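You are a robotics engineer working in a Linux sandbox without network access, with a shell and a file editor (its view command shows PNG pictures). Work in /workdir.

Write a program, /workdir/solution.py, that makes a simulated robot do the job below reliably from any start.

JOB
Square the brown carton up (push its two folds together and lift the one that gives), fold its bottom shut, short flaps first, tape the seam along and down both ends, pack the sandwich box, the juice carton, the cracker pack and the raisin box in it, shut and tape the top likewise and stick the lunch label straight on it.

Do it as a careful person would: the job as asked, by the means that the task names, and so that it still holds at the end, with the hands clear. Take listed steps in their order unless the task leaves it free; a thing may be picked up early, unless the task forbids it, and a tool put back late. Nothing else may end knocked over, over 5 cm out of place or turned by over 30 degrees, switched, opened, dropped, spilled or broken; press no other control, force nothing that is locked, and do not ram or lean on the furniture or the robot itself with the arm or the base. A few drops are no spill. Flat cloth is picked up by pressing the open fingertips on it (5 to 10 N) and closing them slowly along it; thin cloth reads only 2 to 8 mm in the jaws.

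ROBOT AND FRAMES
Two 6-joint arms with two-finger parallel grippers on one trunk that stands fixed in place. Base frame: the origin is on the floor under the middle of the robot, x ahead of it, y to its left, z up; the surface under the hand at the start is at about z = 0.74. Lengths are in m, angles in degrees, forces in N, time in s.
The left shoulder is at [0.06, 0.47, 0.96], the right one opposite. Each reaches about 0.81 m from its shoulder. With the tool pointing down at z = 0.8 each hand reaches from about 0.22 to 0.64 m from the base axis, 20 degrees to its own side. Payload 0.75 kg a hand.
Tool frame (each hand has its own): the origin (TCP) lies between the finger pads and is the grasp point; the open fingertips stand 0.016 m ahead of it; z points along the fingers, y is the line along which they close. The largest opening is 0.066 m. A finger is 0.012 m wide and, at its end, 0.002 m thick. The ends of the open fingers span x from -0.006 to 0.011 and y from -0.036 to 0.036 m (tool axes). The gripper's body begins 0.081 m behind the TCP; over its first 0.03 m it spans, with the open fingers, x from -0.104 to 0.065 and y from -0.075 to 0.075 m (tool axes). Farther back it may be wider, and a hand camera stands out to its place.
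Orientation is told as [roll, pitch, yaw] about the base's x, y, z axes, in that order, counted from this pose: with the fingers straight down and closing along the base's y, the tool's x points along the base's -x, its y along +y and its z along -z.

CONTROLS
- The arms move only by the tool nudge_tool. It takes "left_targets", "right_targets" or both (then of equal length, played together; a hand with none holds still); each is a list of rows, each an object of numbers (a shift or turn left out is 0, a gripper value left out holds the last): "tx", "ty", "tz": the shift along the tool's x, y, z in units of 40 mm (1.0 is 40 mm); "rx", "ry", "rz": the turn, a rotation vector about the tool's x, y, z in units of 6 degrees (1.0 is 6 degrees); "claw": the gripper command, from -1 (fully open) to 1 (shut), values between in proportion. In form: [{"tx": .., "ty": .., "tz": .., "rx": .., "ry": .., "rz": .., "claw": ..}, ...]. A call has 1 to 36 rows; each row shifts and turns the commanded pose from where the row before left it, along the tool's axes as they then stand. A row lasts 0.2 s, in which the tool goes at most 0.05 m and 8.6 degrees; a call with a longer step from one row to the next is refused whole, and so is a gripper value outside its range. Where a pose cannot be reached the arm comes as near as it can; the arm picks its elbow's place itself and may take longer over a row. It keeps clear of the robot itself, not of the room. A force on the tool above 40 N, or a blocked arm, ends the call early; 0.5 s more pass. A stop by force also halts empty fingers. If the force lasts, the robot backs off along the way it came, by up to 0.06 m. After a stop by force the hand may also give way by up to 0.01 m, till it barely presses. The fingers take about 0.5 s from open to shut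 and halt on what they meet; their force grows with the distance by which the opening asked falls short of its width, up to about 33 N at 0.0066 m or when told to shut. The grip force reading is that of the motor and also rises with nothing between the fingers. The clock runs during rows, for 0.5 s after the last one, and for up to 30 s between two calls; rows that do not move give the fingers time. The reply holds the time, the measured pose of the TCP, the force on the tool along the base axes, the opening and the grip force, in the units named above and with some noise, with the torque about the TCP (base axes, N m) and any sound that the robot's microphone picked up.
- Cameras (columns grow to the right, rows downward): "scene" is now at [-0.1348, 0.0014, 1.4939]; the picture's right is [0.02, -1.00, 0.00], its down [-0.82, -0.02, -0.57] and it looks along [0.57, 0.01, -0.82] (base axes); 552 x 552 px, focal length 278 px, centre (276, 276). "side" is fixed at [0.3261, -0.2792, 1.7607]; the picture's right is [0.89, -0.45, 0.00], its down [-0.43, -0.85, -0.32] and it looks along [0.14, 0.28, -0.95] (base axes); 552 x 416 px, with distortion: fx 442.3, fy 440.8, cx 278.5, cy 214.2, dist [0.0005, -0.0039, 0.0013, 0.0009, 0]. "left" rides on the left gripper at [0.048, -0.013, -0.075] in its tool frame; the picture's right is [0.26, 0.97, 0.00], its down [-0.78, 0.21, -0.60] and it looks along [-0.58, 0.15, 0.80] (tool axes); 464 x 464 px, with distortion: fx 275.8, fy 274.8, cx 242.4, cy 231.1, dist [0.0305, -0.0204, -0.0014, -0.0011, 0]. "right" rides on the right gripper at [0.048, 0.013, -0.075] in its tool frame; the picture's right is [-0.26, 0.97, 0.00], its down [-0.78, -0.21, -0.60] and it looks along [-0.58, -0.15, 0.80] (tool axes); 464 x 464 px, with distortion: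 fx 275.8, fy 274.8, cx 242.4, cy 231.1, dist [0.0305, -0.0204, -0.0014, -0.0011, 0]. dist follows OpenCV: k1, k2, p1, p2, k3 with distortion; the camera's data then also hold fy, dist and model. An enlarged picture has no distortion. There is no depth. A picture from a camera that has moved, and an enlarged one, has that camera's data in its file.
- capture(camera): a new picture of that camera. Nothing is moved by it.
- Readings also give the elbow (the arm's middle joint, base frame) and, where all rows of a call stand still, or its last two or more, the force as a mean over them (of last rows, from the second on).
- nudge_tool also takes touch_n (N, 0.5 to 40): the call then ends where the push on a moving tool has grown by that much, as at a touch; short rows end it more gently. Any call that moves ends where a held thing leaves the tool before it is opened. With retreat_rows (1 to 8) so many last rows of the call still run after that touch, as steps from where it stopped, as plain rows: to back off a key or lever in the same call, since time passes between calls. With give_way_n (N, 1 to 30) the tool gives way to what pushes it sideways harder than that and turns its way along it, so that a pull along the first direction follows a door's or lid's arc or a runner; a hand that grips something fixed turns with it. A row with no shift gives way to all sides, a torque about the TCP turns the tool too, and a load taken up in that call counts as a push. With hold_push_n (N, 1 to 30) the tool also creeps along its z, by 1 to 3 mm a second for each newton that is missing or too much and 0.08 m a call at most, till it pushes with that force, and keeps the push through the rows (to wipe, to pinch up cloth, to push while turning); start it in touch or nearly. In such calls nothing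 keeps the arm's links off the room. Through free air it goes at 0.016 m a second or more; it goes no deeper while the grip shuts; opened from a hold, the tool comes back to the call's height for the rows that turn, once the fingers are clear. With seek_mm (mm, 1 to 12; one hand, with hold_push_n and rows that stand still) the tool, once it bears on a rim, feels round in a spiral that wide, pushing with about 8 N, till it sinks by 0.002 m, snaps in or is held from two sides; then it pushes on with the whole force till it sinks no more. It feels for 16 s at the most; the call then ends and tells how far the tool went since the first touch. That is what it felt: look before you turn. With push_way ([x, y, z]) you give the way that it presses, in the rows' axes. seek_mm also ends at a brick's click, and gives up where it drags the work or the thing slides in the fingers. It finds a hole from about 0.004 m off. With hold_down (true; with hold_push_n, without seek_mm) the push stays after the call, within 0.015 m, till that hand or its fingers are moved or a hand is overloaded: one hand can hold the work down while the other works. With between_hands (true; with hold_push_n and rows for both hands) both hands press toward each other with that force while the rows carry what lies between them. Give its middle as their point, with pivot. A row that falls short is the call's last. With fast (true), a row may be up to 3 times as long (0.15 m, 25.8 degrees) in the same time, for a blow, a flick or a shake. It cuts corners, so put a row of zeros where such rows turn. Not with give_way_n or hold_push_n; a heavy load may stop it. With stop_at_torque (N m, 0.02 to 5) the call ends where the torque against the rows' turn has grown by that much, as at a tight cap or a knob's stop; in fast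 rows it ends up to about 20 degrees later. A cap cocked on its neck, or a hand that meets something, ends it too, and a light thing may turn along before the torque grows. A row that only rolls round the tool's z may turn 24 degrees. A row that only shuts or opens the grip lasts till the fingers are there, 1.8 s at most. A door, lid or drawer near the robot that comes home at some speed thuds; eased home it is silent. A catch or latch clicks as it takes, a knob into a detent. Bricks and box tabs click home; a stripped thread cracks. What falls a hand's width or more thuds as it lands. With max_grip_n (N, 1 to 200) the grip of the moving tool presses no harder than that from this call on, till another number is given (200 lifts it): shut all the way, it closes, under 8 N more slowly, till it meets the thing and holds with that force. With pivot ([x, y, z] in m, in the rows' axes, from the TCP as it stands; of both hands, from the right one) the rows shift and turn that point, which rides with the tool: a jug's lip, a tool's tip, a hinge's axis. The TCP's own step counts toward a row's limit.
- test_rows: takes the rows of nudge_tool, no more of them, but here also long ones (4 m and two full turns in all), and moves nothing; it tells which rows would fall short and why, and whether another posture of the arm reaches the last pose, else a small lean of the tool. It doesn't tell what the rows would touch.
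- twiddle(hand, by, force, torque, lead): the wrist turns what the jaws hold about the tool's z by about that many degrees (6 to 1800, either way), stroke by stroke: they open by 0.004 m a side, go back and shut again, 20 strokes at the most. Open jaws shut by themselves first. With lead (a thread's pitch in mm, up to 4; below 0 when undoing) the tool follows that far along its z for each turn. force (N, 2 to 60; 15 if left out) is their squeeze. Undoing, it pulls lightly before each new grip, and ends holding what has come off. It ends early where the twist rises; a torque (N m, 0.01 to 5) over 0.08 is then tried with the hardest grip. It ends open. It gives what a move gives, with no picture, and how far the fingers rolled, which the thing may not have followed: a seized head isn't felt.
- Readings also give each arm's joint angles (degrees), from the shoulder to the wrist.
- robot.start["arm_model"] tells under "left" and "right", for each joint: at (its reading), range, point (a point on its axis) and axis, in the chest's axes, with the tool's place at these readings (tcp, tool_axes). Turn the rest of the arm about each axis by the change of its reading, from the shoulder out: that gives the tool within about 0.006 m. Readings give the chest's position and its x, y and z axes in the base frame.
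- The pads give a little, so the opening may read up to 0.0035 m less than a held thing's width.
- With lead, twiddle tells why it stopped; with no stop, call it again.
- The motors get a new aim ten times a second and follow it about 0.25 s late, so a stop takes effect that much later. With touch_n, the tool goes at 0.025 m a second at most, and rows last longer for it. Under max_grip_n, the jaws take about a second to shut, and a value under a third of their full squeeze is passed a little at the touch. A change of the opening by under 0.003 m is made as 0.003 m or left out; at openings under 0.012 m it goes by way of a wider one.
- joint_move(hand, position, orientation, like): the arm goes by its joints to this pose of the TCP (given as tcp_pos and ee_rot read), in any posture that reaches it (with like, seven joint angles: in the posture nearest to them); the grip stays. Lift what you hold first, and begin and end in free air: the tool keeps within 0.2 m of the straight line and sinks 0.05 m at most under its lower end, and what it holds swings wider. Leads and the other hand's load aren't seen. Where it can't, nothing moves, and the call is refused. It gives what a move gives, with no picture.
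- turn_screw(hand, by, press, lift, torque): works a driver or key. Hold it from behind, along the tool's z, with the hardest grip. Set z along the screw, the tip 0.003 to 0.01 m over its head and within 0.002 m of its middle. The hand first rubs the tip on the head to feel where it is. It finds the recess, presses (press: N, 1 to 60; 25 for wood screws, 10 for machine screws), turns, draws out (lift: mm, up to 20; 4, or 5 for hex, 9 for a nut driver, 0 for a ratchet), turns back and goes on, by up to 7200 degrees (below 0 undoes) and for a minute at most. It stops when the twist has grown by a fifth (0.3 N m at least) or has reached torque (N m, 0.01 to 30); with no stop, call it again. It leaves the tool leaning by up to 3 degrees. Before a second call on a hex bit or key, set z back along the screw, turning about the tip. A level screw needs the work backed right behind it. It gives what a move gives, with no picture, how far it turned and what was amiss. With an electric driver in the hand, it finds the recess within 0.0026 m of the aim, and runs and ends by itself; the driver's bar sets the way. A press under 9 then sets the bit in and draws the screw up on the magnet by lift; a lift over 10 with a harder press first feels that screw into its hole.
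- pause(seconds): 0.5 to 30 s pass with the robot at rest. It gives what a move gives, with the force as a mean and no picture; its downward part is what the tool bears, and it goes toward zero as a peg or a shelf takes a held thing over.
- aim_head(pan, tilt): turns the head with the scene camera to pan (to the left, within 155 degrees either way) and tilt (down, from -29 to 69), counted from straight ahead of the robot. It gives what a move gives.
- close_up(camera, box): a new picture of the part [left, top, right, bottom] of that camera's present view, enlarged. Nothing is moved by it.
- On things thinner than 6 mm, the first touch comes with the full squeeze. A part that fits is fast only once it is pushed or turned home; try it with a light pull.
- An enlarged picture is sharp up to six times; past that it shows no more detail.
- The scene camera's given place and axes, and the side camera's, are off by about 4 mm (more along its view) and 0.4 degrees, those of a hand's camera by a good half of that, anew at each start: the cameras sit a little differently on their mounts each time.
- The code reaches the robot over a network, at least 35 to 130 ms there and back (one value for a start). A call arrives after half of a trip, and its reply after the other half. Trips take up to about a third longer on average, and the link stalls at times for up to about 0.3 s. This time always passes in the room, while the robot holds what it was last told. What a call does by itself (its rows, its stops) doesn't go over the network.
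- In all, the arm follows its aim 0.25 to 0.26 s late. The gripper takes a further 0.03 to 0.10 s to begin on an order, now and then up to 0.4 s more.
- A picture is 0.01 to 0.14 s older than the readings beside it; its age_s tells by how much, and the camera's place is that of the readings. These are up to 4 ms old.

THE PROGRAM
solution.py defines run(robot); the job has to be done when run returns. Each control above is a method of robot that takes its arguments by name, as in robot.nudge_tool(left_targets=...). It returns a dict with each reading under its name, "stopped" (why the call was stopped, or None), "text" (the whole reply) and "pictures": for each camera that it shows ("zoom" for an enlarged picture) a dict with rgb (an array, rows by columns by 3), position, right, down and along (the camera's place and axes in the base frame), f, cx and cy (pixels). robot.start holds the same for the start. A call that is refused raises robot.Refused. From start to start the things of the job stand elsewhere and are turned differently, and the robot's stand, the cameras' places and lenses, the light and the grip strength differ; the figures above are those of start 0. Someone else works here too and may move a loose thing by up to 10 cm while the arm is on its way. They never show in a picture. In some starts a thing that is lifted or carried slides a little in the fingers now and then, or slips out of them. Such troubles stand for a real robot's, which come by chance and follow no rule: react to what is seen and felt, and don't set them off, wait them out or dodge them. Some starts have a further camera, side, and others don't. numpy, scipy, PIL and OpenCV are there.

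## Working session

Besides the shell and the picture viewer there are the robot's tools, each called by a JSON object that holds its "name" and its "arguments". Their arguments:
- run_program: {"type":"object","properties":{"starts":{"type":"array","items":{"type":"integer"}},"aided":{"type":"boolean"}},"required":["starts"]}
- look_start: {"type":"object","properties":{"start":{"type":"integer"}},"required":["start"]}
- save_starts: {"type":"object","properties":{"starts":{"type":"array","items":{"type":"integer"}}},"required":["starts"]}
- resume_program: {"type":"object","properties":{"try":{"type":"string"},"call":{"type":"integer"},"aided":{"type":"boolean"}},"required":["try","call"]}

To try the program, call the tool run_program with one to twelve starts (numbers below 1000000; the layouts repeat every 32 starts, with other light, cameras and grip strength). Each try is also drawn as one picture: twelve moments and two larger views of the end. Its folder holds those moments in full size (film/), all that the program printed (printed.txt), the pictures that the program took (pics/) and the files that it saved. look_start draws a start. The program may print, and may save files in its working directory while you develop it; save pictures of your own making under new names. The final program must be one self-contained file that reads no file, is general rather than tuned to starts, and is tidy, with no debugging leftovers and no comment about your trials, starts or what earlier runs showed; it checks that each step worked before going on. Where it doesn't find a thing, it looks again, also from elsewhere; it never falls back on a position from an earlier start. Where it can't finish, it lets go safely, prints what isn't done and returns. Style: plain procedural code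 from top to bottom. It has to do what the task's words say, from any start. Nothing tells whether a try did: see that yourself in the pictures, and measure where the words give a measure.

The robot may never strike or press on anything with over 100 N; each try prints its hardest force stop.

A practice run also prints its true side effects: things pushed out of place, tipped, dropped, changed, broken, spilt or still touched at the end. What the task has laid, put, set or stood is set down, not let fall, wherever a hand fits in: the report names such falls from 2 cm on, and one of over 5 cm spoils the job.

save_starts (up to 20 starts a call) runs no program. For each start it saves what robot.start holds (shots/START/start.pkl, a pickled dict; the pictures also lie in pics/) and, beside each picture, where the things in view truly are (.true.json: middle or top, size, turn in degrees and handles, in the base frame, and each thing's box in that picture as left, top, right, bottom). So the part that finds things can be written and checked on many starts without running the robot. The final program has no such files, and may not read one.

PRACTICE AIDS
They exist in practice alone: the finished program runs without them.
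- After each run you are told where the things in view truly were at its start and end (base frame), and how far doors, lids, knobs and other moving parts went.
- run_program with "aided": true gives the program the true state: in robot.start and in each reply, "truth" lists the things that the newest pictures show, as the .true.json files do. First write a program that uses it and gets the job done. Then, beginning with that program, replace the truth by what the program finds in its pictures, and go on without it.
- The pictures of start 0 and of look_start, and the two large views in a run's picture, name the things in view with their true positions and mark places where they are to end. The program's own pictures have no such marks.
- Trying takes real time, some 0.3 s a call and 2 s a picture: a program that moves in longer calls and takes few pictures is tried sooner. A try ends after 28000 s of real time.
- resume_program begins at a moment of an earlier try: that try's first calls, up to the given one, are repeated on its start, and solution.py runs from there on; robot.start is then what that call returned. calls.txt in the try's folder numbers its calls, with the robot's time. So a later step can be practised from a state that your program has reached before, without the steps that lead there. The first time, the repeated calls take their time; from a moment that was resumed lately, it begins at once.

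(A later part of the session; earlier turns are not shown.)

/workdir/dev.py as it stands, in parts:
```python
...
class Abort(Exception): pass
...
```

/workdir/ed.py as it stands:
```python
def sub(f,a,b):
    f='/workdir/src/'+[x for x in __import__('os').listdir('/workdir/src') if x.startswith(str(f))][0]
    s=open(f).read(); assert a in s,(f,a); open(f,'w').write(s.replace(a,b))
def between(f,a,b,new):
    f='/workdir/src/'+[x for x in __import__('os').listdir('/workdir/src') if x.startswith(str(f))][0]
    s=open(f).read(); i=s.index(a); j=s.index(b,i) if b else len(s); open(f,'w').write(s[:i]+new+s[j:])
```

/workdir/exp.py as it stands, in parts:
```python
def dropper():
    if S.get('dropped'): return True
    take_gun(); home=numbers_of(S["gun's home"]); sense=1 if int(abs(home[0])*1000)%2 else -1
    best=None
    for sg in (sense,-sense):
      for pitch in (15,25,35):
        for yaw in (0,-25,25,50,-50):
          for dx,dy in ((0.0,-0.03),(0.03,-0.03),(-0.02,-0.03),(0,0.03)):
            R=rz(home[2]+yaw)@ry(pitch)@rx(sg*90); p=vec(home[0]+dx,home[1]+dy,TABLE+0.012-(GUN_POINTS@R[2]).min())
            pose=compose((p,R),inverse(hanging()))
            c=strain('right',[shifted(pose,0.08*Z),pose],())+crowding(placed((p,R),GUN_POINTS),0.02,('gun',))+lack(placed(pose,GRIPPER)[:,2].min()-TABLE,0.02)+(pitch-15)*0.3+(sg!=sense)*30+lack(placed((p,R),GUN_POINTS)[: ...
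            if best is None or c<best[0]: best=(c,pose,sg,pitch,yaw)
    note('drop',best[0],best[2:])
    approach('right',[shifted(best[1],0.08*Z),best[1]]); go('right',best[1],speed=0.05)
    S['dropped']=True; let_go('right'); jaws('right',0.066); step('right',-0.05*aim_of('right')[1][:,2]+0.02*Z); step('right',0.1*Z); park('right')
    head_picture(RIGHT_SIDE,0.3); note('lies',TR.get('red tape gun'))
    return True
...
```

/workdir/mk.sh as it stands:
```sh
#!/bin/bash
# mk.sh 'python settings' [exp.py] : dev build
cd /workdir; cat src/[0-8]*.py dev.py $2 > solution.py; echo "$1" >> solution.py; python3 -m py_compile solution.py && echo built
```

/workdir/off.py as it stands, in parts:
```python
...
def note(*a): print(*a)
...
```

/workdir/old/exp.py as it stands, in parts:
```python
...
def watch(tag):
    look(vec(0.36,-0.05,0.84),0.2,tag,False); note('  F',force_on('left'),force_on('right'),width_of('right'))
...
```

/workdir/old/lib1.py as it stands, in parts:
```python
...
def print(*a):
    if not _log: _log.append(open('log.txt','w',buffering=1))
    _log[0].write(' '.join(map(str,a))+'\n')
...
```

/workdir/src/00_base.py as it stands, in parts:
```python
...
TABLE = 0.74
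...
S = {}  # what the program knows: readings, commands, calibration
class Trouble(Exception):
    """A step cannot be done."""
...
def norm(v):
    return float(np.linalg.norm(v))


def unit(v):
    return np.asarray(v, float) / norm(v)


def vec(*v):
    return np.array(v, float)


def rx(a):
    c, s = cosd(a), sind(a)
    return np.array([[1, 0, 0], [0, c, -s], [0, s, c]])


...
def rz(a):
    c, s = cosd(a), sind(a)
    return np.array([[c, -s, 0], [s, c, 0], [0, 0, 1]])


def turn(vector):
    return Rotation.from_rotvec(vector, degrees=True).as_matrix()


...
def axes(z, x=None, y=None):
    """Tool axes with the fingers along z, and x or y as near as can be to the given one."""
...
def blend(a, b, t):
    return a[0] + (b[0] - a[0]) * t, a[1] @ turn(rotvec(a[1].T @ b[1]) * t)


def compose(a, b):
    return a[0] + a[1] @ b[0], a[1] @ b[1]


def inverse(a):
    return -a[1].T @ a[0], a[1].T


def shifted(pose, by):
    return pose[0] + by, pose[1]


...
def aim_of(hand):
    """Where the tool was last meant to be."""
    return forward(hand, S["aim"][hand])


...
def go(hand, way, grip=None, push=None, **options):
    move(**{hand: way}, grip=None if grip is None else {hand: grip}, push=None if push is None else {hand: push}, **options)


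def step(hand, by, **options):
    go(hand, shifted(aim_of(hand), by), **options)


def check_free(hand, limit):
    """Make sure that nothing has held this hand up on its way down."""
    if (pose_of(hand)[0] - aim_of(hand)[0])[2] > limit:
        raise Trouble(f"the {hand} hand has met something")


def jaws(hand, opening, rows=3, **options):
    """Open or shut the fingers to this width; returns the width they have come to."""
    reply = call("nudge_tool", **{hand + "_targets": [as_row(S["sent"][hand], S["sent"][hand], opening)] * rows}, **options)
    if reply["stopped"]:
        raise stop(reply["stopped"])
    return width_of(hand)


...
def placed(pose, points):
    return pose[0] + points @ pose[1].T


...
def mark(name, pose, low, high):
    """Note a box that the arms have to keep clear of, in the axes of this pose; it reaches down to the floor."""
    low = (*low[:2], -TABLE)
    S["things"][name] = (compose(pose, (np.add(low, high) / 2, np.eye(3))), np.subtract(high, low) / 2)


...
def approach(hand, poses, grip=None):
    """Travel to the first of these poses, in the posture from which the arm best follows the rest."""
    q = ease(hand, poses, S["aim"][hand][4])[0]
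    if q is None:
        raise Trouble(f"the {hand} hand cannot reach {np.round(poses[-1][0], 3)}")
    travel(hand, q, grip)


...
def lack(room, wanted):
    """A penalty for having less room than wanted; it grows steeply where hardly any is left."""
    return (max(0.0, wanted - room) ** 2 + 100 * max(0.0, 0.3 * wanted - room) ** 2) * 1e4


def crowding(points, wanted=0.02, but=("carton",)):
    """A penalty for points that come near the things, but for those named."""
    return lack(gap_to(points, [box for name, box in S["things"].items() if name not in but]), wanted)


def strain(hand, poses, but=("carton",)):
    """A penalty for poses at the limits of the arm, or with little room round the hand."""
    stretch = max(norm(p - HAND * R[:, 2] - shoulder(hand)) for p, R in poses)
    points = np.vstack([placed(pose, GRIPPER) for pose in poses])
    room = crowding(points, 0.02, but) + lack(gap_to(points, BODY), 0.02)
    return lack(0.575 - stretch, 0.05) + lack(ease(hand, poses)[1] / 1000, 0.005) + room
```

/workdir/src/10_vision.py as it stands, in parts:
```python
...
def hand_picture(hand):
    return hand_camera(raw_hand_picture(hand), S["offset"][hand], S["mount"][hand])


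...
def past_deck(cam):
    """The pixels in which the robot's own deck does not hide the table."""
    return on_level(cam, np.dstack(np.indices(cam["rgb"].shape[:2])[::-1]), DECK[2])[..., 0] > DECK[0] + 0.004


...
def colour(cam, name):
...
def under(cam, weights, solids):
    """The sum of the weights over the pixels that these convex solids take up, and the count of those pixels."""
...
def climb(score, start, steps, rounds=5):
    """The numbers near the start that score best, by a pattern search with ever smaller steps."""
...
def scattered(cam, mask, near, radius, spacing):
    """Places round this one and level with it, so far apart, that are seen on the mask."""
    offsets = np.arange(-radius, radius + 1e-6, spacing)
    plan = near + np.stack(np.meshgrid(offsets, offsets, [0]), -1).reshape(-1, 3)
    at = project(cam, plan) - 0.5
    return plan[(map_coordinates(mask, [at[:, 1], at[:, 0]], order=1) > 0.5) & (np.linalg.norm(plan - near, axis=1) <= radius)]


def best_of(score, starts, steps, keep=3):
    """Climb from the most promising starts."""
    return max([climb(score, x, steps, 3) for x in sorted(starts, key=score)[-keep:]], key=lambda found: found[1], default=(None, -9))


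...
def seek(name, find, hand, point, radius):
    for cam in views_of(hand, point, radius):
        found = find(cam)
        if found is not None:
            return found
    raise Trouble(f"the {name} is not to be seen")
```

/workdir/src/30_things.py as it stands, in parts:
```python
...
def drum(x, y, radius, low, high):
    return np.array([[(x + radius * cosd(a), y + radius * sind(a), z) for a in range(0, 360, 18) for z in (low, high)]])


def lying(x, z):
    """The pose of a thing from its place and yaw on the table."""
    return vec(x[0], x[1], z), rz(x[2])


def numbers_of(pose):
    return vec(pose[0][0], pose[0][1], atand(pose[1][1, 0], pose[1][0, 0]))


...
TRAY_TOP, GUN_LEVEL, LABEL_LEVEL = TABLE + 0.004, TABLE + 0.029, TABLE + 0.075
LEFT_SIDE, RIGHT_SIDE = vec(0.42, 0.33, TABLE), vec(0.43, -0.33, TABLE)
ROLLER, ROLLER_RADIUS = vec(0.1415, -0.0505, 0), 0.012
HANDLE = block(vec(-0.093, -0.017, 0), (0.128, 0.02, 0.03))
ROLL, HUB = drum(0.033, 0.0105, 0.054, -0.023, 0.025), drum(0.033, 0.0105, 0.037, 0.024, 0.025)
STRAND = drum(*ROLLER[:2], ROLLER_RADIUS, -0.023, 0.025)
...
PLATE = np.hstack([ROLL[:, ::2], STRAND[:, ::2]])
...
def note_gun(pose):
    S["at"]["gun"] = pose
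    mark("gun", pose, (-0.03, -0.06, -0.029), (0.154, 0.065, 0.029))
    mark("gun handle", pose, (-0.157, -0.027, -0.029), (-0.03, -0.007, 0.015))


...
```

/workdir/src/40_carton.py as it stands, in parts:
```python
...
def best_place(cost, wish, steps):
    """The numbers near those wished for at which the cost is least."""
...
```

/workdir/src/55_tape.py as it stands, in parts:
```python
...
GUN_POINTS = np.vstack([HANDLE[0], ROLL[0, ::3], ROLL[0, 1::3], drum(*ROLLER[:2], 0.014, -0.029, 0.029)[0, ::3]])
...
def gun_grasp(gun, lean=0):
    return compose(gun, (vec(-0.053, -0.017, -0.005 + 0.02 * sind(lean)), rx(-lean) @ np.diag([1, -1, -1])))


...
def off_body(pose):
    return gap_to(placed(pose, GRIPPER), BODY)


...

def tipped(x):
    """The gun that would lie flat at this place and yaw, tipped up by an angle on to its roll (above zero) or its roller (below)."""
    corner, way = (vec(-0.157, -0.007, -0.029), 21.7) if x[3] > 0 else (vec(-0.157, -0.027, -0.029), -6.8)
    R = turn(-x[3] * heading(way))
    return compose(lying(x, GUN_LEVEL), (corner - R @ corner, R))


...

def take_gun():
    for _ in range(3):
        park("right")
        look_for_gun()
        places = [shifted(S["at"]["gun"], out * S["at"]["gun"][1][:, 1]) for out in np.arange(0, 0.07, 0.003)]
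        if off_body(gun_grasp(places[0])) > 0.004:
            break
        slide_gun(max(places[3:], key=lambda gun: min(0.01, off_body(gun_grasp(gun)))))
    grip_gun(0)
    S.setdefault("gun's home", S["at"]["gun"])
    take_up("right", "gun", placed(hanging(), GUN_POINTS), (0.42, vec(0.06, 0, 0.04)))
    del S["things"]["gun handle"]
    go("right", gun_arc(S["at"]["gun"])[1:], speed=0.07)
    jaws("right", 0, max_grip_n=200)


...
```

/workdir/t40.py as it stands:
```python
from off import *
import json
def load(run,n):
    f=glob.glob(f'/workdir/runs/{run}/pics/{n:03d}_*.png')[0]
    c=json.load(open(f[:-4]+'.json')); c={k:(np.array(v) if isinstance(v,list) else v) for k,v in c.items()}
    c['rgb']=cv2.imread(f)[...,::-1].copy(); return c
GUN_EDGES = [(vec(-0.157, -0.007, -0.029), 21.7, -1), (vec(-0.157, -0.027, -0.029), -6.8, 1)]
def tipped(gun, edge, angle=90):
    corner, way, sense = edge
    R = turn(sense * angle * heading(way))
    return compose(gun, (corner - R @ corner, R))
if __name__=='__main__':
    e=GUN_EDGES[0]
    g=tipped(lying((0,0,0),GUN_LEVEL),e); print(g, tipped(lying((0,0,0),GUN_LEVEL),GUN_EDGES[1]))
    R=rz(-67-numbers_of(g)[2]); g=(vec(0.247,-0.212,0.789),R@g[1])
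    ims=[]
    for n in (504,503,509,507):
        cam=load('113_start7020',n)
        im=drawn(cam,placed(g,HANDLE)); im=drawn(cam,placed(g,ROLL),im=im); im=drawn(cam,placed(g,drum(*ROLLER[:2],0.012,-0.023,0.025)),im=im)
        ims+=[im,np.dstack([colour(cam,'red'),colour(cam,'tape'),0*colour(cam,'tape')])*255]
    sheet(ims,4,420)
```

```bash
cd /workdir && cat > _e.py <<'EOF'
from ed import *
between(55,'def tipped(x):','def take_gun():','''def fallen(x):
    """The gun on the table, from the place of its roll's axle, a yaw, its turn about that axle and how far it is tipped up."""
    R = rz(x[2]) @ rx(-x[4]) @ rz(x[3])
    return vec(*(x[:2] - R[:2] @ AXLE), TABLE - (GUN_POINTS @ R[2]).min()), R


def gun_match(cam):
    """A function that tells what area of red and of tape a fallen gun accounts for in this picture."""
    red, tape = ((colour(cam, name) - 0.4) * past_deck(cam) for name in ("red", "tape"))
    pixel = (norm(S["at"]["gun"][0] - cam["position"]) / cam["f"]) ** 2

    def match(x):
        gun = fallen(x)
        hub_shown = (cam["position"] - gun[0]) @ gun[1][:, 2] > 0
        face = HUB if hub_shown else PLATE
        parts = (red, HANDLE, 1), (red, face, hub_shown), (tape, np.concatenate([ROLL, STRAND, face]), 1), (tape, face, -1)
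        return pixel * sum(sign * under(cam, weights, placed(gun, solids))[0] for weights, solids, sign in parts)

    return match


def find_fallen_gun(cam):
    """The numbers of the gun, be it flat or on an edge."""
    match, fits = gun_match(cam), []
    for spin, tip in ((0, 0), (-22, 90), (15, 90), (49, 90), (187, 90)):
        handle = placed(fallen(vec(0, 0, 0, spin, tip)), HANDLE[0].mean(0))
        places = scattered(cam, colour(cam, "red"), vec(*S["at"]["gun"][0][:2], handle[2]), 0.28, 0.02)
        starts = [vec(*(p - rz(yaw) @ handle)[:2], yaw, spin, tip) for p in places for yaw in range(-180, 180, 15)]
        fits.append(best_of(match, starts, (0.008, 0.008, 4, tip / 20, 0)))
    note("fallen", *[f"{x} {value * 1e6:.0f}" for x, value in fits])
    x, area = max(fits, key=lambda fit: fit[1])
    return x if area > 0.004 else None


def tipping_way(gun):
    """The hand over the roll of a gun that stands on an edge, on that roll, and where its open finger has pushed the gun over."""
    nose, side, hub = gun[1].T
    up = unit(Z + side * np.sign(side[2]))
    grasp = placed(gun, AXLE) + 0.04 * up, axes(-up, x=nose)
    return [shifted(grasp, 0.12 * up), grasp, shifted(grasp, 0.028 * Z - 0.07 * hub)]


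def on_edge(gun, place):
    """This gun, still on its edge, where it has to stand so as to fall flat at this place and yaw."""
    hinge, R = (gun[0] - 0.029 * gun[1][:, 2]) * (1, 1, 0) + TABLE * Z, turn(90 * np.cross(gun[1][:, 2], Z))
    return compose(compose(lying(place, GUN_LEVEL), inverse(compose((hinge - R @ hinge, R), gun))), gun)


def right_gun():
    """Find a gun that has fallen; if it stands on an edge, slide it by its roll to a free place and tip it on to its plate."""
    def cost(place):
        points = np.vstack([placed(pose, GUN_POINTS) for pose in (on_edge(gun, place), lying(place, GUN_LEVEL))])
        room = crowding(points, 0.012, own) + lack(points[:, 0].min() - S["edge"], 0.035)
        return room + strain("right", tipping_way(on_edge(gun, place))[1:], own) + lack(off_body(gun_grasp(lying(place, GUN_LEVEL), 12)), 0.01)

    x, own = seek("tape gun", find_fallen_gun, "right", S["at"]["gun"][0], 0.3), ("gun", "gun handle")
    if x[4] == 0:
        note_gun(fallen(x))
        return
    mark("gun", lying(x, TABLE), (-0.19, -0.03), (0.19, 0.03, 0.16))
    approach("right", tipping_way(fallen(x))[:2], grip=0.066)
    go("right", blend(*tipping_way(fallen(x))[:2], 0.4))
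    near, area = climb(gun_match(hand_picture("right")), x, (0.004, 0.004, 2, 2, 0))
    note("edge", x, near, area * 1e6, fallen(near)[0], TR.get("red tape gun", {}).get("centre"))
    if norm(near[:2] - x[:2]) > 0.025 or area < 0.002:
        raise Trouble("the tape gun has been moved")
    gun = fallen(near)
    place = best_place(cost, numbers_of(S["gun's home"]), (0.015, 0.015, 8))
    (over, grasp, _), (_, there, pushed) = tipping_way(gun), tipping_way(on_edge(gun, place))
    go("right", blend(over, grasp, 0.6), least=3)
    go("right", grasp, speed=0.04)
    check_free("right", 0.009)
    if not 0.04 < jaws("right", 0, 6, max_grip_n=20) < 0.062:
        raise Trouble("the fingers have missed the tape gun's roll")
    go("right", [shifted(pose, 0.004 * Z) for pose in (grasp, there)], speed=0.05, spin=15)
    jaws("right", 0.066, max_grip_n=200)
    go("right", pushed, speed=0.03)
    note_gun(lying(place, GUN_LEVEL))
    step("right", 0.08 * Z)
    watch("tipped")
    note("flat", place, TR.get("red tape gun"))


''')
sub(30,"ROLLER, ROLLER_RADIUS = vec(0.1415, -0.0505, 0), 0.012","AXLE, ROLLER, ROLLER_RADIUS = vec(0.033, 0.0105, -0.002), vec(0.1415, -0.0505, 0), 0.012")
sub(30,"drum(0.033, 0.0105, 0.054, -0.023, 0.025), drum(0.033, 0.0105, 0.037, 0.024, 0.025)","drum(*AXLE[:2], 0.054, -0.023, 0.025), drum(*AXLE[:2], 0.037, 0.024, 0.025)")
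EOF
python3 _e.py; cat > t41.py <<'EOF'
from t40 import load
import off
from off import *
import json,os,sys
off.note=lambda *a: print('   ',*[s.split(']')[1] for s in a[1:]],end='')
S['at']={'gun':lying((0.33,-0.32,-90),GUN_LEVEL)}
for run,n in (('113_start7020',504),('119_start5009',99),('119_start3014',92),('119_start3014',72),('119_start5009',72),('113_start8023',467),('112_start2021',221),('113_start4042',494),('112_start31',240)):
    t=time.time(); x=find_fallen_gun(load(run,n)); print('  ->',x,None if x is None else fallen(x)[0],round(time.time()-t,1))
g=fallen(vec(.3,-.3,-68,-22,90)); print(on_edge(g,(0.3,-0.3,-90)))
EOF
python3 t41.py
python3 - <<'EOF'
s=open('/workdir/exp.py').read()
s=s.replace("step('right',-0.05*aim_of('right')[1][:,2]+0.02*Z)","step('right',0.08*S['away'],speed=0.05)").replace("best=(c,pose,sg,pitch,yaw)","best=(c,pose,sg,pitch,yaw); S['away']=R[:,2]").replace("((0.0,-0.03),(0.03,-0.03),(-0.02,-0.03),(0,0.03))","((0.0,0),(0.03,0),(-0.02,0),(0,0.03),(0.03,0.03))").replace("S['edge'],0.02)","S['edge'],0.06)")
s+='''
_st=see_to
def see_to(f,*a):
    global _n; _n=0
    def g(*a):
        global _n; _n+=1
        if _n>4: raise Abort()
        return f(*a)
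    g.__name__=f.__name__; _st(g,*a)
'''
open('/workdir/exp.py','w').write(s)
EOF
./mk.sh "WATCH=('tipped',)" exp.py
```

```text
     1458  5637  4753  4510  2865  -> [  0.263   -0.2433 -66.     -16.375   90.    ] [ 0.2507 -0.2109  0.7947] 1.6
     2511  2864  3951  3862  3682  -> None None 1.3
builtTraceback (most recent call last):
  File "/workdir/t41.py", line 8, in <module>
    t=time.time(); x=find_fallen_gun(load(run,n)); print('  ->',x,None if x is None else fallen(x)[0],round(time.time()-t,1))
                     ~~~~~~~~~~~~~~~^^^^^^^^^^^^^
  File "<string>", line 112, in find_fallen_gun
  File "/workdir/t41.py", line 5, in <lambda>
    off.note=lambda *a: print('   ',*[s.split(']')[1] for s in a[1:]],end='')
                                      ~~~~~~~~~~~~^^^
IndexError: list index out of range
```

```bash
cd /workdir && python3 - <<'EOF'
from ed import *
sub(55,"return x if area > 0.004 else None","return x if area > 0.0035 else None")
sub(55,"or area < 0.002:","or area < 0.0035:")
EOF
sed -i "s/s.split('\]')\[1\]/s.split()[-1]/" t41.py; python3 t41.py; ./mk.sh "WATCH=('tipped',);RESUME=('119_start5009',2)" exp.py; grep "== 2" runs/119_start5009/log.txt
```

```text
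    1458 5637 4753 4510 2865  -> [  0.263   -0.2433 -66.     -16.375   90.    ] [ 0.2507 -0.2109  0.7947] 1.6
    2511 2864 3951 3862 3682  -> [   0.4234   -0.492  -181.       13.875    90.    ] [ 0.4529 -0.4945  0.812 ] 1.4
    -9000000 -9000000 3194 3242 -9000000  -> None None 0.4
    8555 4206 2994 2711 3344  -> [  0.4292  -0.5206 -80.       0.       0.    ] [ 0.4131 -0.4899  0.769 ] 1.1
    9048 2887 2991 2983 3525  -> [  0.3975  -0.404  -86.       0.       0.    ] [ 0.3847 -0.3718  0.769 ] 1.5
    8374 2351 1839 2567 2858  -> [  0.3332  -0.3526 -80.       0.       0.    ] [ 0.3171 -0.3219  0.769 ] 1.7
    9495 4402 3886 3894 3791  -> [  0.3     -0.4888 -95.       0.       0.    ] [ 0.2924 -0.455   0.769 ] 1.4
    7784 3487 2755 2929 3095  -> [  0.4455  -0.492  -87.       0.       0.    ] [ 0.4333 -0.4596  0.769 ] 1.1
    9185 2711 3005 3509 3504  -> [  0.3055  -0.356  -90.       0.       0.    ] [ 0.295 -0.323  0.769] 2.3
(array([ 0.3754, -0.2695,  0.7923]), array([[ 0.3473,  0.1403,  0.9272],
       [-0.8597, -0.3473,  0.3746],
       [ 0.3746, -0.9272,  0.    ]]))
built
[78] == 2 recover  t=149 cpu=6
```

{"name": "resume_program", "arguments": {"try": "119_start5009", "call": 78, "aided": true}}

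```text
start 5009: the program ran to its end; ended at 229 s after 54 calls; force stops 0; side effects: none; picture: runs/120_start5009/film.png
truly, at the start (base frame, m): brown carton middle [0.457, 0.02, 0.742], turned -91.0 degrees; sandwich box middle [0.56, 0.342, 0.764], turned -85.0 degrees; brown carton inside top [0.412, 0.02, 0.819], turned -91.0 degrees; juice carton middle [0.482, 0.335, 0.763], turned -85.0 degrees; cracker pack middle [0.409, 0.328, 0.758], turned -85.0 degrees; raisin box middle [0.34, 0.322, 0.755], turned -85.0 degrees; lunch label middle [0.51, -0.329, 0.815], turned -91.0 degrees; lunch tray middle [0.452, 0.332, 0.745], turned -85.0 degrees; brown carton front bottom flap middle [0.368, 0.021, 0.742], turned to 0.0 degrees (shut 90.0, open 0.0); brown carton left bottom flap middle [0.373, 0.051, 0.749], turned to 0.0 degrees (shut 90.0, open 0.0); brown carton back bottom flap middle [0.365, -0.129, 0.751], turned to 0.2 degrees (shut 90.0, open 0.0); brown carton left wall middle [0.457, 0.05, 0.749], turned to 2.0 degrees (shut 90.0, open 0.0); brown carton back wall middle [0.454, -0.13, 0.751], turned to 178.0 degrees (shut 90.0, open 0.0); brown carton left top flap middle [0.542, 0.048, 0.749], turned to 0.0 degrees (shut 90.0, open 0.0); brown carton front top flap middle [0.546, 0.018, 0.742], turned to 0.0 degrees (shut 90.0, open 0.0); brown carton back top flap middle [0.543, -0.132, 0.751], turned to 0.0 degrees (shut 90.0, open 0.0)
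truly, at the end (base frame, m): brown carton middle [0.457, 0.02, 0.742], turned -91.0 degrees; sandwich box middle [0.56, 0.342, 0.764], turned -85.0 degrees; brown carton inside top [0.412, 0.02, 0.818], turned -91.0 degrees; juice carton middle [0.482, 0.335, 0.763], turned -85.0 degrees; cracker pack middle [0.409, 0.328, 0.758], turned -85.0 degrees; raisin box middle [0.34, 0.322, 0.755], turned -85.0 degrees; lunch label middle [0.51, -0.329, 0.815], turned -91.0 degrees; red tape gun middle [0.292, -0.464, 0.817], turned -24.0 degrees; lunch tray middle [0.452, 0.332, 0.745], turned -85.0 degrees; brown carton right bottom flap middle [0.369, -0.159, 0.744], turned to -0.0 degrees (shut 90.0, open 0.0)
truly, parts that move: brown carton front bottom flap turns from 90 (shut) to 0 (open) degrees: 0 at the start, 0 to 0 on the way, 0 at the end; brown carton left bottom flap turns from 90 (shut) to 0 (open) degrees: 0 at the start, 0 to 0 on the way, 0 at the end; brown carton back bottom flap turns from 90 (shut) to 0 (open) degrees: 0.2 at the start, 0.2 to 0.2 on the way, 0.2 at the end; brown carton left wall turns from 90 (shut) to 0 (open) degrees: 2 at the start, 2 to 2 on the way, 2 at the end; brown carton back wall turns from 90 (shut) to 0 (open) degrees: 178 at the start, 178 to 178 on the way, 178 at the end; brown carton left top flap turns from 90 (shut) to 0 (open) degrees: 0 at the start, 0 to 0 on the way, 0 at the end; brown carton front top flap turns from 90 (shut) to 0 (open) degrees: 0 at the start, 0 to 0 on the way, 0 at the end; brown carton back top flap turns from 90 (shut) to 0 (open) degrees: 0 at the start, 0 to 0 on the way, 0 at the end
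Starting the step anew, since the fingers have missed the tape gun's roll.
Starting the step anew, since the tape gun has been moved.
Starting the step anew, since the tape gun has been moved.
Starting the step anew, since the fingers have missed the tape gun's roll.
```

```bash
cd /workdir && for d in runs/120_*; do echo "-- $d"; grep -v "tipped |\|width\|slide\|held" $d/log.txt | sed -E "s/  */ /g; s/'name': 'red tape gun', //; s/'size': [^]]*\], //; s/, 'foot_top.*//" | cut -c1-230 | head -16; done
```

```text
-- runs/120_start5009
[78] == 2 recover t=149 cpu=0
[79] fallen [ 0.143 -0.535 -180. 0. 0. ] 2936 [ 0.155 -0.456 162. -17.5 90. ] 3283 [ 0.424 -0.493 -181. 15. 90. ] 4450 [ 0.416 -0.48 -147. 45.625 90. ] 4369 [ 0.384 -0.484 -167. 187. 90. ] 4257
[82] edge [ 0.424 -0.493 -181. 15. 90. ] [ 0.404 -0.505 -193. 5.375 90. ] 5775.924 [ 0.435 -0.514 0.807] [0.293, -0.465, 0.817]
[82] place [ 0.381 -0.417 -95.5 ] 0.000
[85] TROUBLE the fingers have missed the tape gun's roll
[94] fallen [ 0.143 -0.537 -180. 0. 0. ] 3040 [ 0.16 -0.458 160. -19.75 90. ] 3296 [ 0.422 -0.493 -185. 11.625 90. ] 4644 [ 0.409 -0.469 -171. 49. 90. ] 4529 [ 0.386 -0.482 -165. 187. 90. ] 4364
[97] edge [ 0.422 -0.493 -185. 11.625 90. ] [ 0.398 -0.501 -192.5 7.125 90. ] 5988.630 [ 0.428 -0.509 0.808] [0.292, -0.464, 0.817]
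[97] TROUBLE the tape gun has been moved
[106] fallen [ 0.143 -0.537 -180. 0. 0. ] 3037 [ 0.158 -0.456 160. -18.625 90. ] 3306 [ 0.418 -0.487 -179. 16.125 90. ] 4622 [ 0.409 -0.469 -171. 49. 90. ] 4533 [ 0.386 -0.482 -165. 187. 90. ] 4351
[109] edge [ 0.418 -0.487 -179. 16.125 90. ] [ 0.393 -0.499 -194. 6.875 90. ] 6132.432 [ 0.423 -0.509 0.808] [0.292, -0.464, 0.817]
[109] TROUBLE the tape gun has been moved
[118] fallen [ 0.143 -0.537 -180. 0. 0. ] 3042 [ 0.158 -0.456 160. -18.625 90. ] 3312 [ 0.424 -0.493 -184. 12.75 90. ] 4608 [ 0.409 -0.469 -171. 49. 90. ] 4505 [ 0.386 -0.482 -165. 187. 90. ] 4330
[121] edge [ 0.424 -0.493 -184. 12.75 90. ] [ 0.41 -0.505 -190.625 5.75 90. ] 5928.169 [ 0.441 -0.513 0.807] [0.292, -0.464, 0.817]
[121] place [ 0.381 -0.417 -93.5 ] 0.000
[124] TROUBLE the fingers have missed the tape gun's roll
[132] abort
```

```bash
cd /workdir && ls -la src old | head -80 && cat mk.sh && cat fin.py && wc -l src/*.py old/final_2.py
```

```text
old:
total 516
drwxr-xr-x 13 agent agent   4096 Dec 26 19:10 .
drwxr-xr-x 11 agent agent   4096 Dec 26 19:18 ..
-rw-r--r--  1 agent agent 152197 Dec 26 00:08 cal1.pkl
-rw-r--r--  1 agent agent   1072 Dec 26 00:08 cal1.py
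-rw-r--r--  1 agent agent   2826 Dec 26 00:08 cal2.py
-rw-r--r--  1 agent agent   2083 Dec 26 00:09 cal3.py
-rw-r--r--  1 agent agent    743 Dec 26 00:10 cal4.py
-rw-r--r--  1 agent agent   3709 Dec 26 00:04 ck_a.pkl
-rw-r--r--  1 agent agent    549 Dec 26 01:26 defl.py
-rw-r--r--  1 agent agent   3598 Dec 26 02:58 dev.py
-rw-r--r--  1 agent agent    929 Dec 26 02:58 dry.py
-rw-r--r--  1 agent agent   8731 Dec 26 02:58 exp.py
-rw-r--r--  1 agent agent   4034 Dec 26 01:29 exp_flaps.py
-rw-r--r--  1 agent agent    588 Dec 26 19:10 exp_gun_resume.py
-rw-r--r--  1 agent agent   5363 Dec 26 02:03 exp_head.py
-rw-r--r--  1 agent agent   3308 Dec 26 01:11 exp_long.py
-rw-r--r--  1 agent agent   2299 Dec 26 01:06 exp_pinch.py
-rw-r--r--  1 agent agent   3915 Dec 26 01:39 exp_tape.py
-rw-r--r--  1 agent agent  97301 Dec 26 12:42 final_1.py
-rw-r--r--  1 agent agent 101822 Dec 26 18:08 final_2.py
-rw-r--r--  1 agent agent   1112 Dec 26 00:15 give.py
-rw-r--r--  1 agent agent   1068 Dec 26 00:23 give2.py
-rw-r--r--  1 agent agent    835 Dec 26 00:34 gripview.py
-rw-r--r--  1 agent agent   1344 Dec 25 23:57 kin.py
-rw-r--r--  1 agent agent   3001 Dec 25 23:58 lib0.py
-rw-r--r--  1 agent agent   5589 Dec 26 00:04 lib1.py
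-rw-r--r--  1 agent agent    610 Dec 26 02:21 plans.py
-rw-r--r--  1 agent agent    489 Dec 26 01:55 rec.py
drwxr-xr-x  2 agent agent   4096 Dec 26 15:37 src_ctx10a
drwxr-xr-x  2 agent agent   4096 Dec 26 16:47 src_ctx11a
drwxr-xr-x  2 agent agent   4096 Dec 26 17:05 src_ctx12a
drwxr-xr-x  2 agent agent   4096 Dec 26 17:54 src_ctx12b
drwxr-xr-x  2 agent agent   4096 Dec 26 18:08 src_ctx12c
drwxr-xr-x  2 agent agent   4096 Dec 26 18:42 src_ctx13a
drwxr-xr-x  2 agent agent   4096 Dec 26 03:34 src_ctx5
drwxr-xr-x  2 agent agent   4096 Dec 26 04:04 src_ctx6
drwxr-xr-x  2 agent agent   4096 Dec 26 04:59 src_ctx7
drwxr-xr-x  2 agent agent   4096 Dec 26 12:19 src_ctx8
drwxr-xr-x  2 agent agent   4096 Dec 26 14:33 src_ctx9
-rw-r--r--  1 agent agent   4200 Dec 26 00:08 vis0.py

src:
total 132
drwxr-xr-x  2 agent agent  4096 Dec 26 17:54 .
drwxr-xr-x 11 agent agent  4096 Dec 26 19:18 ..
-rw-r--r--  1 agent agent 20401 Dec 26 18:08 00_base.py
-rw-r--r--  1 agent agent 14830 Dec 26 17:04 10_vision.py
-rw-r--r--  1 agent agent  5230 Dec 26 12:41 20_flat.py
-rw-r--r--  1 agent agent  7203 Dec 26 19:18 30_things.py
-rw-r--r--  1 agent agent 10635 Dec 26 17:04 40_carton.py
-rw-r--r--  1 agent agent 13590 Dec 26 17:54 45_square.py
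-rw-r--r--  1 agent agent  6708 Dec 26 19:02 50_shut.py
-rw-r--r--  1 agent agent 17409 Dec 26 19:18 55_tape.py
-rw-r--r--  1 agent agent  9879 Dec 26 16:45 60_pack.py
-rw-r--r--  1 agent agent  2989 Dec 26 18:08 80_run.py
#!/bin/bash
# mk.sh 'python settings' [exp.py] : dev build
cd /workdir; cat src/[0-8]*.py dev.py $2 > solution.py; echo "$1" >> solution.py; python3 -m py_compile solution.py && echo built
import glob,re,ast
src=''.join(open(f).read() for f in sorted(glob.glob('/workdir/src/[0-8]*.py')))
out=''.join(l for l in src.splitlines(True) if not re.match(r'\s*(note|watch|wg|st|seen|sway)\(',l))
open('/workdir/solution.py','w').write(out)
tree=ast.parse(out); names=[n.id for n in ast.walk(tree) if isinstance(n,ast.Name) and isinstance(n.ctx,ast.Load)]
import builtins
top={n.name for n in tree.body if isinstance(n,(ast.FunctionDef,ast.ClassDef))}|{t.id for n in tree.body if isinstance(n,ast.Assign) for t in ast.walk(n) if isinstance(t,ast.Name) and isinstance(t.ctx,ast.Store)}
print('unused top:',[t for t in top if t not in names])
for f in tree.body:
    if isinstance(f,ast.FunctionDef):
        st={n.id for n in ast.walk(f) if isinstance(n,ast.Name) and isinstance(n.ctx,ast.Store)}|{a.arg for n in ast.walk(f) if isinstance(n,ast.arguments) for a in n.args+[x for x in (n.vararg,n.kwarg) if x]}|{n.name for n in ast.walk(f) if isinstance(n,(ast.FunctionDef,ast.ExceptHandler)) and n is not f}
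        ld={n.id for n in ast.walk(f) if isinstance(n,ast.Name) and isinstance(n.ctx,ast.Load)}
        if st-ld-{'_',None}: print('unused in',f.name,st-ld-{'_',None})
        u=ld-st-top-set(dir(builtins))-{'np','cv2','suppress','Rotation','map_coordinates'}
        if u: print('undefined in',f.name,u)

print(len(out.splitlines()),'lines; long:',[i+1 for i,l in enumerate(out.splitlines()) if len(l)>150])
   536 src/00_base.py
   318 src/10_vision.py
   109 src/20_flat.py
   158 src/30_things.py
   191 src/40_carton.py
   299 src/45_square.py
   137 src/50_shut.py
   360 src/55_tape.py
   212 src/60_pack.py
    84 src/80_run.py
  2254 old/final_2.py
  4658 total
```

```bash
cd /workdir && diff -ru old/src_ctx13a src; cat old/exp_gun_resume.py; cat exp.py
```

```text
diff -ru old/src_ctx13a/30_things.py src/30_things.py
--- old/src_ctx13a/30_things.py	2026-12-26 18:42:13.072626594 +0000
+++ src/30_things.py	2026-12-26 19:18:14.738207497 +0000
@@ -23,9 +23,12 @@
          "cracker pack": ("blue", vec(0.1, 0.045, 0.028)), "raisin box": ("red", vec(0.062, 0.042, 0.022))}
 TRAY_TOP, GUN_LEVEL, LABEL_LEVEL = TABLE + 0.004, TABLE + 0.029, TABLE + 0.075
 LEFT_SIDE, RIGHT_SIDE = vec(0.42, 0.33, TABLE), vec(0.43, -0.33, TABLE)
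-ROLLER, ROLLER_RADIUS = vec(0.1415, -0.0505, 0), 0.012
+AXLE, ROLLER, ROLLER_RADIUS = vec(0.033, 0.0105, -0.002), vec(0.1415, -0.0505, 0), 0.012
 HANDLE = block(vec(-0.093, -0.017, 0), (0.128, 0.02, 0.03))
-ROLL, HUB = drum(0.033, 0.0105, 0.054, -0.023, 0.025), drum(0.033, 0.0105, 0.037, 0.024, 0.025)
+ROLL, HUB = drum(*AXLE[:2], 0.054, -0.023, 0.025), drum(*AXLE[:2], 0.037, 0.024, 0.025)
+STRAND = drum(*ROLLER[:2], ROLLER_RADIUS, -0.023, 0.025)
+STRAND[0, 8:16, :2] = 0.06, 0.045
+PLATE = np.hstack([ROLL[:, ::2], STRAND[:, ::2]])
 LABEL, LABEL_BAND = block(0 * X, (0.114, 0.076, 0)), block(0.045 * X, (0.024, 0.076, 0))
 
 
diff -ru old/src_ctx13a/50_shut.py src/50_shut.py
--- old/src_ctx13a/50_shut.py	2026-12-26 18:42:13.072572724 +0000
+++ src/50_shut.py	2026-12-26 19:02:12.428997960 +0000
@@ -69,7 +69,7 @@
 
 
 def shift_carton(goal):
-    """Slide the standing carton to this place: by an open flap, or else between both hands."""
+    """Slide the standing carton to this place: by an open flap, or else between both hands; tells whether there was room to."""
     frames = [standing(x) for x in bowed_way(S["carton"], goal, lambda x: cramped(x, 0.05) / 4)]
     if S["flaps"][2] < 15:
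         way = min(([compose(frame, grasp) for frame in frames] for grasp in NEAR_FLAP), key=lambda way: strain("right", way))
@@ -81,8 +81,13 @@
     else:
         holds = [([(p, R @ rz(yaw)) for p, R in frames], (half, vec(0, aside, 0.015), 0, 20))
                  for yaw, half in ((0, END), (-90, FLANK)) for aside in (0, 0.03, -0.03)]
-        carry_carton(*min(holds, key=lambda hold: strains(clamp_ways(*hold))))
+        hold = min(holds, key=lambda hold: strains(clamp_ways(*hold)))
+        note("hold", strains(clamp_ways(*hold)))
+        if strains(clamp_ways(*hold)) > 40:
+            return False
+        carry_carton(*hold)
     note_carton(S["stance"], goal, S["skew"], S["flaps"])
+    return True
 
 
 def turn_for_taping(stance, slack=1.5):
@@ -94,7 +99,7 @@
     goal = best_place(lambda x: taping_cost(x, level), vec(max(TAPING_PLACE[0], S["edge"] + 0.06), *TAPING_PLACE[1:]), (0.02, 0.02, 6))
     if norm((S["carton"] - goal) * (1, 1, 0.0025)) < 0.012 or here < taping_cost(goal, level) + slack:
         return True
-    shift_carton(goal)
+    return not shift_carton(goal)
 
 
 def fold_long_flaps(stance):
diff -ru old/src_ctx13a/55_tape.py src/55_tape.py
--- old/src_ctx13a/55_tape.py	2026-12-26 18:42:13.072698984 +0000
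+++ src/55_tape.py	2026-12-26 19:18:28.401604050 +0000
@@ -80,6 +80,89 @@
         look_for_gun()
 
 
+def fallen(x):
+    """The gun on the table, from the place of its roll's axle, a yaw, its turn about that axle and how far it is tipped up."""
+    R = rz(x[2]) @ rx(-x[4]) @ rz(x[3])
+    return vec(*(x[:2] - R[:2] @ AXLE), TABLE - (GUN_POINTS @ R[2]).min()), R
+
+
+def gun_match(cam):
+    """A function that tells what area of red and of tape a fallen gun accounts for in this picture."""
+    red, tape = ((colour(cam, name) - 0.4) * past_deck(cam) for name in ("red", "tape"))
+    pixel = (norm(S["at"]["gun"][0] - cam["position"]) / cam["f"]) ** 2
+
+    def match(x):
+        gun = fallen(x)
+        hub_shown = (cam["position"] - gun[0]) @ gun[1][:, 2] > 0
+        face = HUB if hub_shown else PLATE
+        parts = (red, HANDLE, 1), (red, face, hub_shown), (tape, np.concatenate([ROLL, STRAND, face]), 1), (tape, face, -1)
+        return pixel * sum(sign * under(cam, weights, placed(gun, solids))[0] for weights, solids, sign in parts)
+
+    return match
+
+
+def find_fallen_gun(cam):
+    """The numbers of the gun, be it flat or on an edge."""
+    match, fits = gun_match(cam), []
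+    for spin, tip in ((0, 0), (-22, 90), (15, 90), (49, 90), (187, 90)):
+        handle = placed(fallen(vec(0, 0, 0, spin, tip)), HANDLE[0].mean(0))
+        places = scattered(cam, colour(cam, "red"), vec(*S["at"]["gun"][0][:2], handle[2]), 0.28, 0.02)
+        starts = [vec(*(p - rz(yaw) @ handle)[:2], yaw, spin, tip) for p in places for yaw in range(-180, 180, 15)]
+        fits.append(best_of(match, starts, (0.008, 0.008, 4, tip / 20, 0)))
+    note("fallen", *[f"{x} {value * 1e6:.0f}" for x, value in fits])
+    x, area = max(fits, key=lambda fit: fit[1])
+    return x if area > 0.0035 else None
+
+
+def tipping_way(gun):
+    """The hand over the roll of a gun that stands on an edge, on that roll, and where its open finger has pushed the gun over."""
+    nose, side, hub = gun[1].T
+    up = unit(Z + side * np.sign(side[2]))
+    grasp = placed(gun, AXLE) + 0.04 * up, axes(-up, x=nose)
+    return [shifted(grasp, 0.12 * up), grasp, shifted(grasp, 0.028 * Z - 0.07 * hub)]
+
+
+def on_edge(gun, place):
+    """This gun, still on its edge, where it has to stand so as to fall flat at this place and yaw."""
+    hinge, R = (gun[0] - 0.029 * gun[1][:, 2]) * (1, 1, 0) + TABLE * Z, turn(90 * np.cross(gun[1][:, 2], Z))
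+    return compose(compose(lying(place, GUN_LEVEL), inverse(compose((hinge - R @ hinge, R), gun))), gun)
+
+
+def right_gun():
+    """Find a gun that has fallen; if it stands on an edge, slide it by its roll to a free place and tip it on to its plate."""
+    def cost(place):
+        points = np.vstack([placed(pose, GUN_POINTS) for pose in (on_edge(gun, place), lying(place, GUN_LEVEL))])
+        room = crowding(points, 0.012, own) + lack(points[:, 0].min() - S["edge"], 0.035)
+        return room + strain("right", tipping_way(on_edge(gun, place))[1:], own) + lack(off_body(gun_grasp(lying(place, GUN_LEVEL), 12)), 0.01)
+
+    x, own = seek("tape gun", find_fallen_gun, "right", S["at"]["gun"][0], 0.3), ("gun", "gun handle")
+    if x[4] == 0:
+        note_gun(fallen(x))
+        return
+    mark("gun", lying(x, TABLE), (-0.19, -0.03), (0.19, 0.03, 0.16))
+    approach("right", tipping_way(fallen(x))[:2], grip=0.066)
+    go("right", blend(*tipping_way(fallen(x))[:2], 0.4))
+    near, area = climb(gun_match(hand_picture("right")), x, (0.004, 0.004, 2, 2, 0))
+    note("edge", x, near, area * 1e6, fallen(near)[0], TR.get("red tape gun", {}).get("centre"))
+    if norm(near[:2] - x[:2]) > 0.025 or area < 0.0035:
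+        raise Trouble("the tape gun has been moved")
+    gun = fallen(near)
+    place = best_place(cost, numbers_of(S["gun's home"]), (0.015, 0.015, 8))
+    (over, grasp, _), (_, there, pushed) = tipping_way(gun), tipping_way(on_edge(gun, place))
+    go("right", blend(over, grasp, 0.6), least=3)
+    go("right", grasp, speed=0.04)
+    check_free("right", 0.009)
+    if not 0.04 < jaws("right", 0, 6, max_grip_n=20) < 0.062:
+        raise Trouble("the fingers have missed the tape gun's roll")
+    go("right", [shifted(pose, 0.004 * Z) for pose in (grasp, there)], speed=0.05, spin=15)
+    jaws("right", 0.066, max_grip_n=200)
+    go("right", pushed, speed=0.03)
+    note_gun(lying(place, GUN_LEVEL))
+    step("right", 0.08 * Z)
+    watch("tipped")
+    note("flat", place, TR.get("red tape gun"))
+
+
 def take_gun():
     for _ in range(3):
         park("right")
@@ -89,6 +172,7 @@
             break
         slide_gun(max(places[3:], key=lambda gun: min(0.01, off_body(gun_grasp(gun)))))
     grip_gun(0)
+    S.setdefault("gun's home", S["at"]["gun"])
     take_up("right", "gun", placed(hanging(), GUN_POINTS), (0.42, vec(0.06, 0, 0.04)))
     del S["things"]["gun handle"]
     go("right", gun_arc(S["at"]["gun"])[1:], speed=0.07)
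@@ -100,11 +184,9 @@
     R = rz(-25) @ NOSE_DOWN
     approach("right", [compose((vec(0.2, -0.22, 0.93) - R @ ROLLER, R), inverse(hanging()))])
     cam, tool = head_picture(vec(0.2, -0.22, 1), 0.15), pose_of("right")
-    strand = drum(*ROLLER[:2], ROLLER_RADIUS, -0.023, 0.025)
-    strand[0, 8:16, :2] = 0.06, 0.045
 
     def solids(x):
-        return placed(compose(tool, hanging(x[0])), np.concatenate([ROLL, strand])) + x[1] * cam["right"] + x[2] * cam["down"]
+        return placed(compose(tool, hanging(x[0])), np.concatenate([ROLL, STRAND])) + x[1] * cam["right"] + x[2] * cam["down"]
 
     tape = colour(cam, "tape")
     x, _ = best_of(lambda x: under(cam, tape - 0.3, solids(x))[0], [vec(a, 0, 0) for a in (34, 48, 62)], (3, 0.004, 0.004))
@@ -129,8 +211,9 @@
 
 
 def gun_rest():
-    """Where the gun is laid down: where it lay, but after the top near its first place if it has been slid aside."""
-    return S.get("gun's place", S["at"]["gun"]) if S["stance"] == "upright" else S["at"]["gun"]
+    """Where the gun is laid down: where it was lifted from, but after the top near its first place if it has been slid aside."""
+    home = S.get("gun's home", S["at"]["gun"])
+    return S.get("gun's place", home) if S["stance"] == "upright" else home
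 
 
 def lay_gun():
@@ -143,6 +226,7 @@
     jaws("right", 0.042)
     let_go("right")
     note_gun(gun)
+    del S["gun's home"]
     step("right", 0.1 * Z)
 
 
@@ -259,6 +343,8 @@
 
 
 def tape_seam(stance):
+    if "gun's home" in S:
+        right_gun()
     if not fold_long_flaps(stance):
         return False
     if min(S["flaps"][2:]) > 75:
_begin2=begin
def begin(robot):
    _begin2(robot)
    s,t=pickle.load(open('/workdir/runs/115_start7020/ck1.pkl','rb')) if os.path.exists('/workdir/runs/115_start7020/ck1.pkl') else pickle.load(open('/workdir/v/cal7020.pkl','rb'))
    S.update(s); S['reading']=robot.start; S['job']=15
    for h in HANDS: take_stock(h)
    for n in PACKS: S['things'].pop(n,None)
    note_carton('upright',vec(0.332,-0.058,-35),0,(88,88,52,52))
    S["gun's place"]=S["gun's home"]=S['at']['gun']=lying((0.3015,-0.3029,-83),GUN_LEVEL); del S['things']['gun'], S['things']['gun handle']
    del JOB[:16]
def dropper():
    if S.get('dropped'): return True
    take_gun(); home=numbers_of(S["gun's home"]); sense=1 if int(abs(home[0])*1000)%2 else -1
    best=None
    for sg in (sense,-sense):
      for pitch in (15,25,35):
        for yaw in (0,-25,25,50,-50):
          for dx,dy in ((0.0,0),(0.03,0),(-0.02,0),(0,0.03),(0.03,0.03)):
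            R=rz(home[2]+yaw)@ry(pitch)@rx(sg*90); p=vec(home[0]+dx,home[1]+dy,TABLE+0.012-(GUN_POINTS@R[2]).min())
            pose=compose((p,R),inverse(hanging()))
            c=strain('right',[shifted(pose,0.08*Z),pose],())+crowding(placed((p,R),GUN_POINTS),0.02,('gun',))+lack(placed(pose,GRIPPER)[:,2].min()-TABLE,0.02)+(pitch-15)*0.3+(sg!=sense)*30+lack(placed((p,R),GUN_POINTS)[:,0].min()-S['edge'],0.06)
            if best is None or c<best[0]: best=(c,pose,sg,pitch,yaw); S['away']=R[:,2]
    note('drop',best[0],best[2:])
    approach('right',[shifted(best[1],0.08*Z),best[1]]); go('right',best[1],speed=0.05)
    S['dropped']=True; let_go('right'); jaws('right',0.066); step('right',0.08*S['away'],speed=0.05); step('right',0.1*Z); park('right')
    head_picture(RIGHT_SIDE,0.3); note('lies',TR.get('red tape gun'))
    return True
def recover():
    right_gun(); take_gun(); gun_in_hand(); lay_gun(); park('right'); head_picture(RIGHT_SIDE,0.3); note('end',TR.get('red tape gun')); return True
JOB[1:]=[('drop',dropper),('recover',recover)]

_st=see_to
def see_to(f,*a):
    global _n; _n=0
    def g(*a):
        global _n; _n+=1
        if _n>4: raise Abort()
        return f(*a)
    g.__name__=f.__name__; _st(g,*a)
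```

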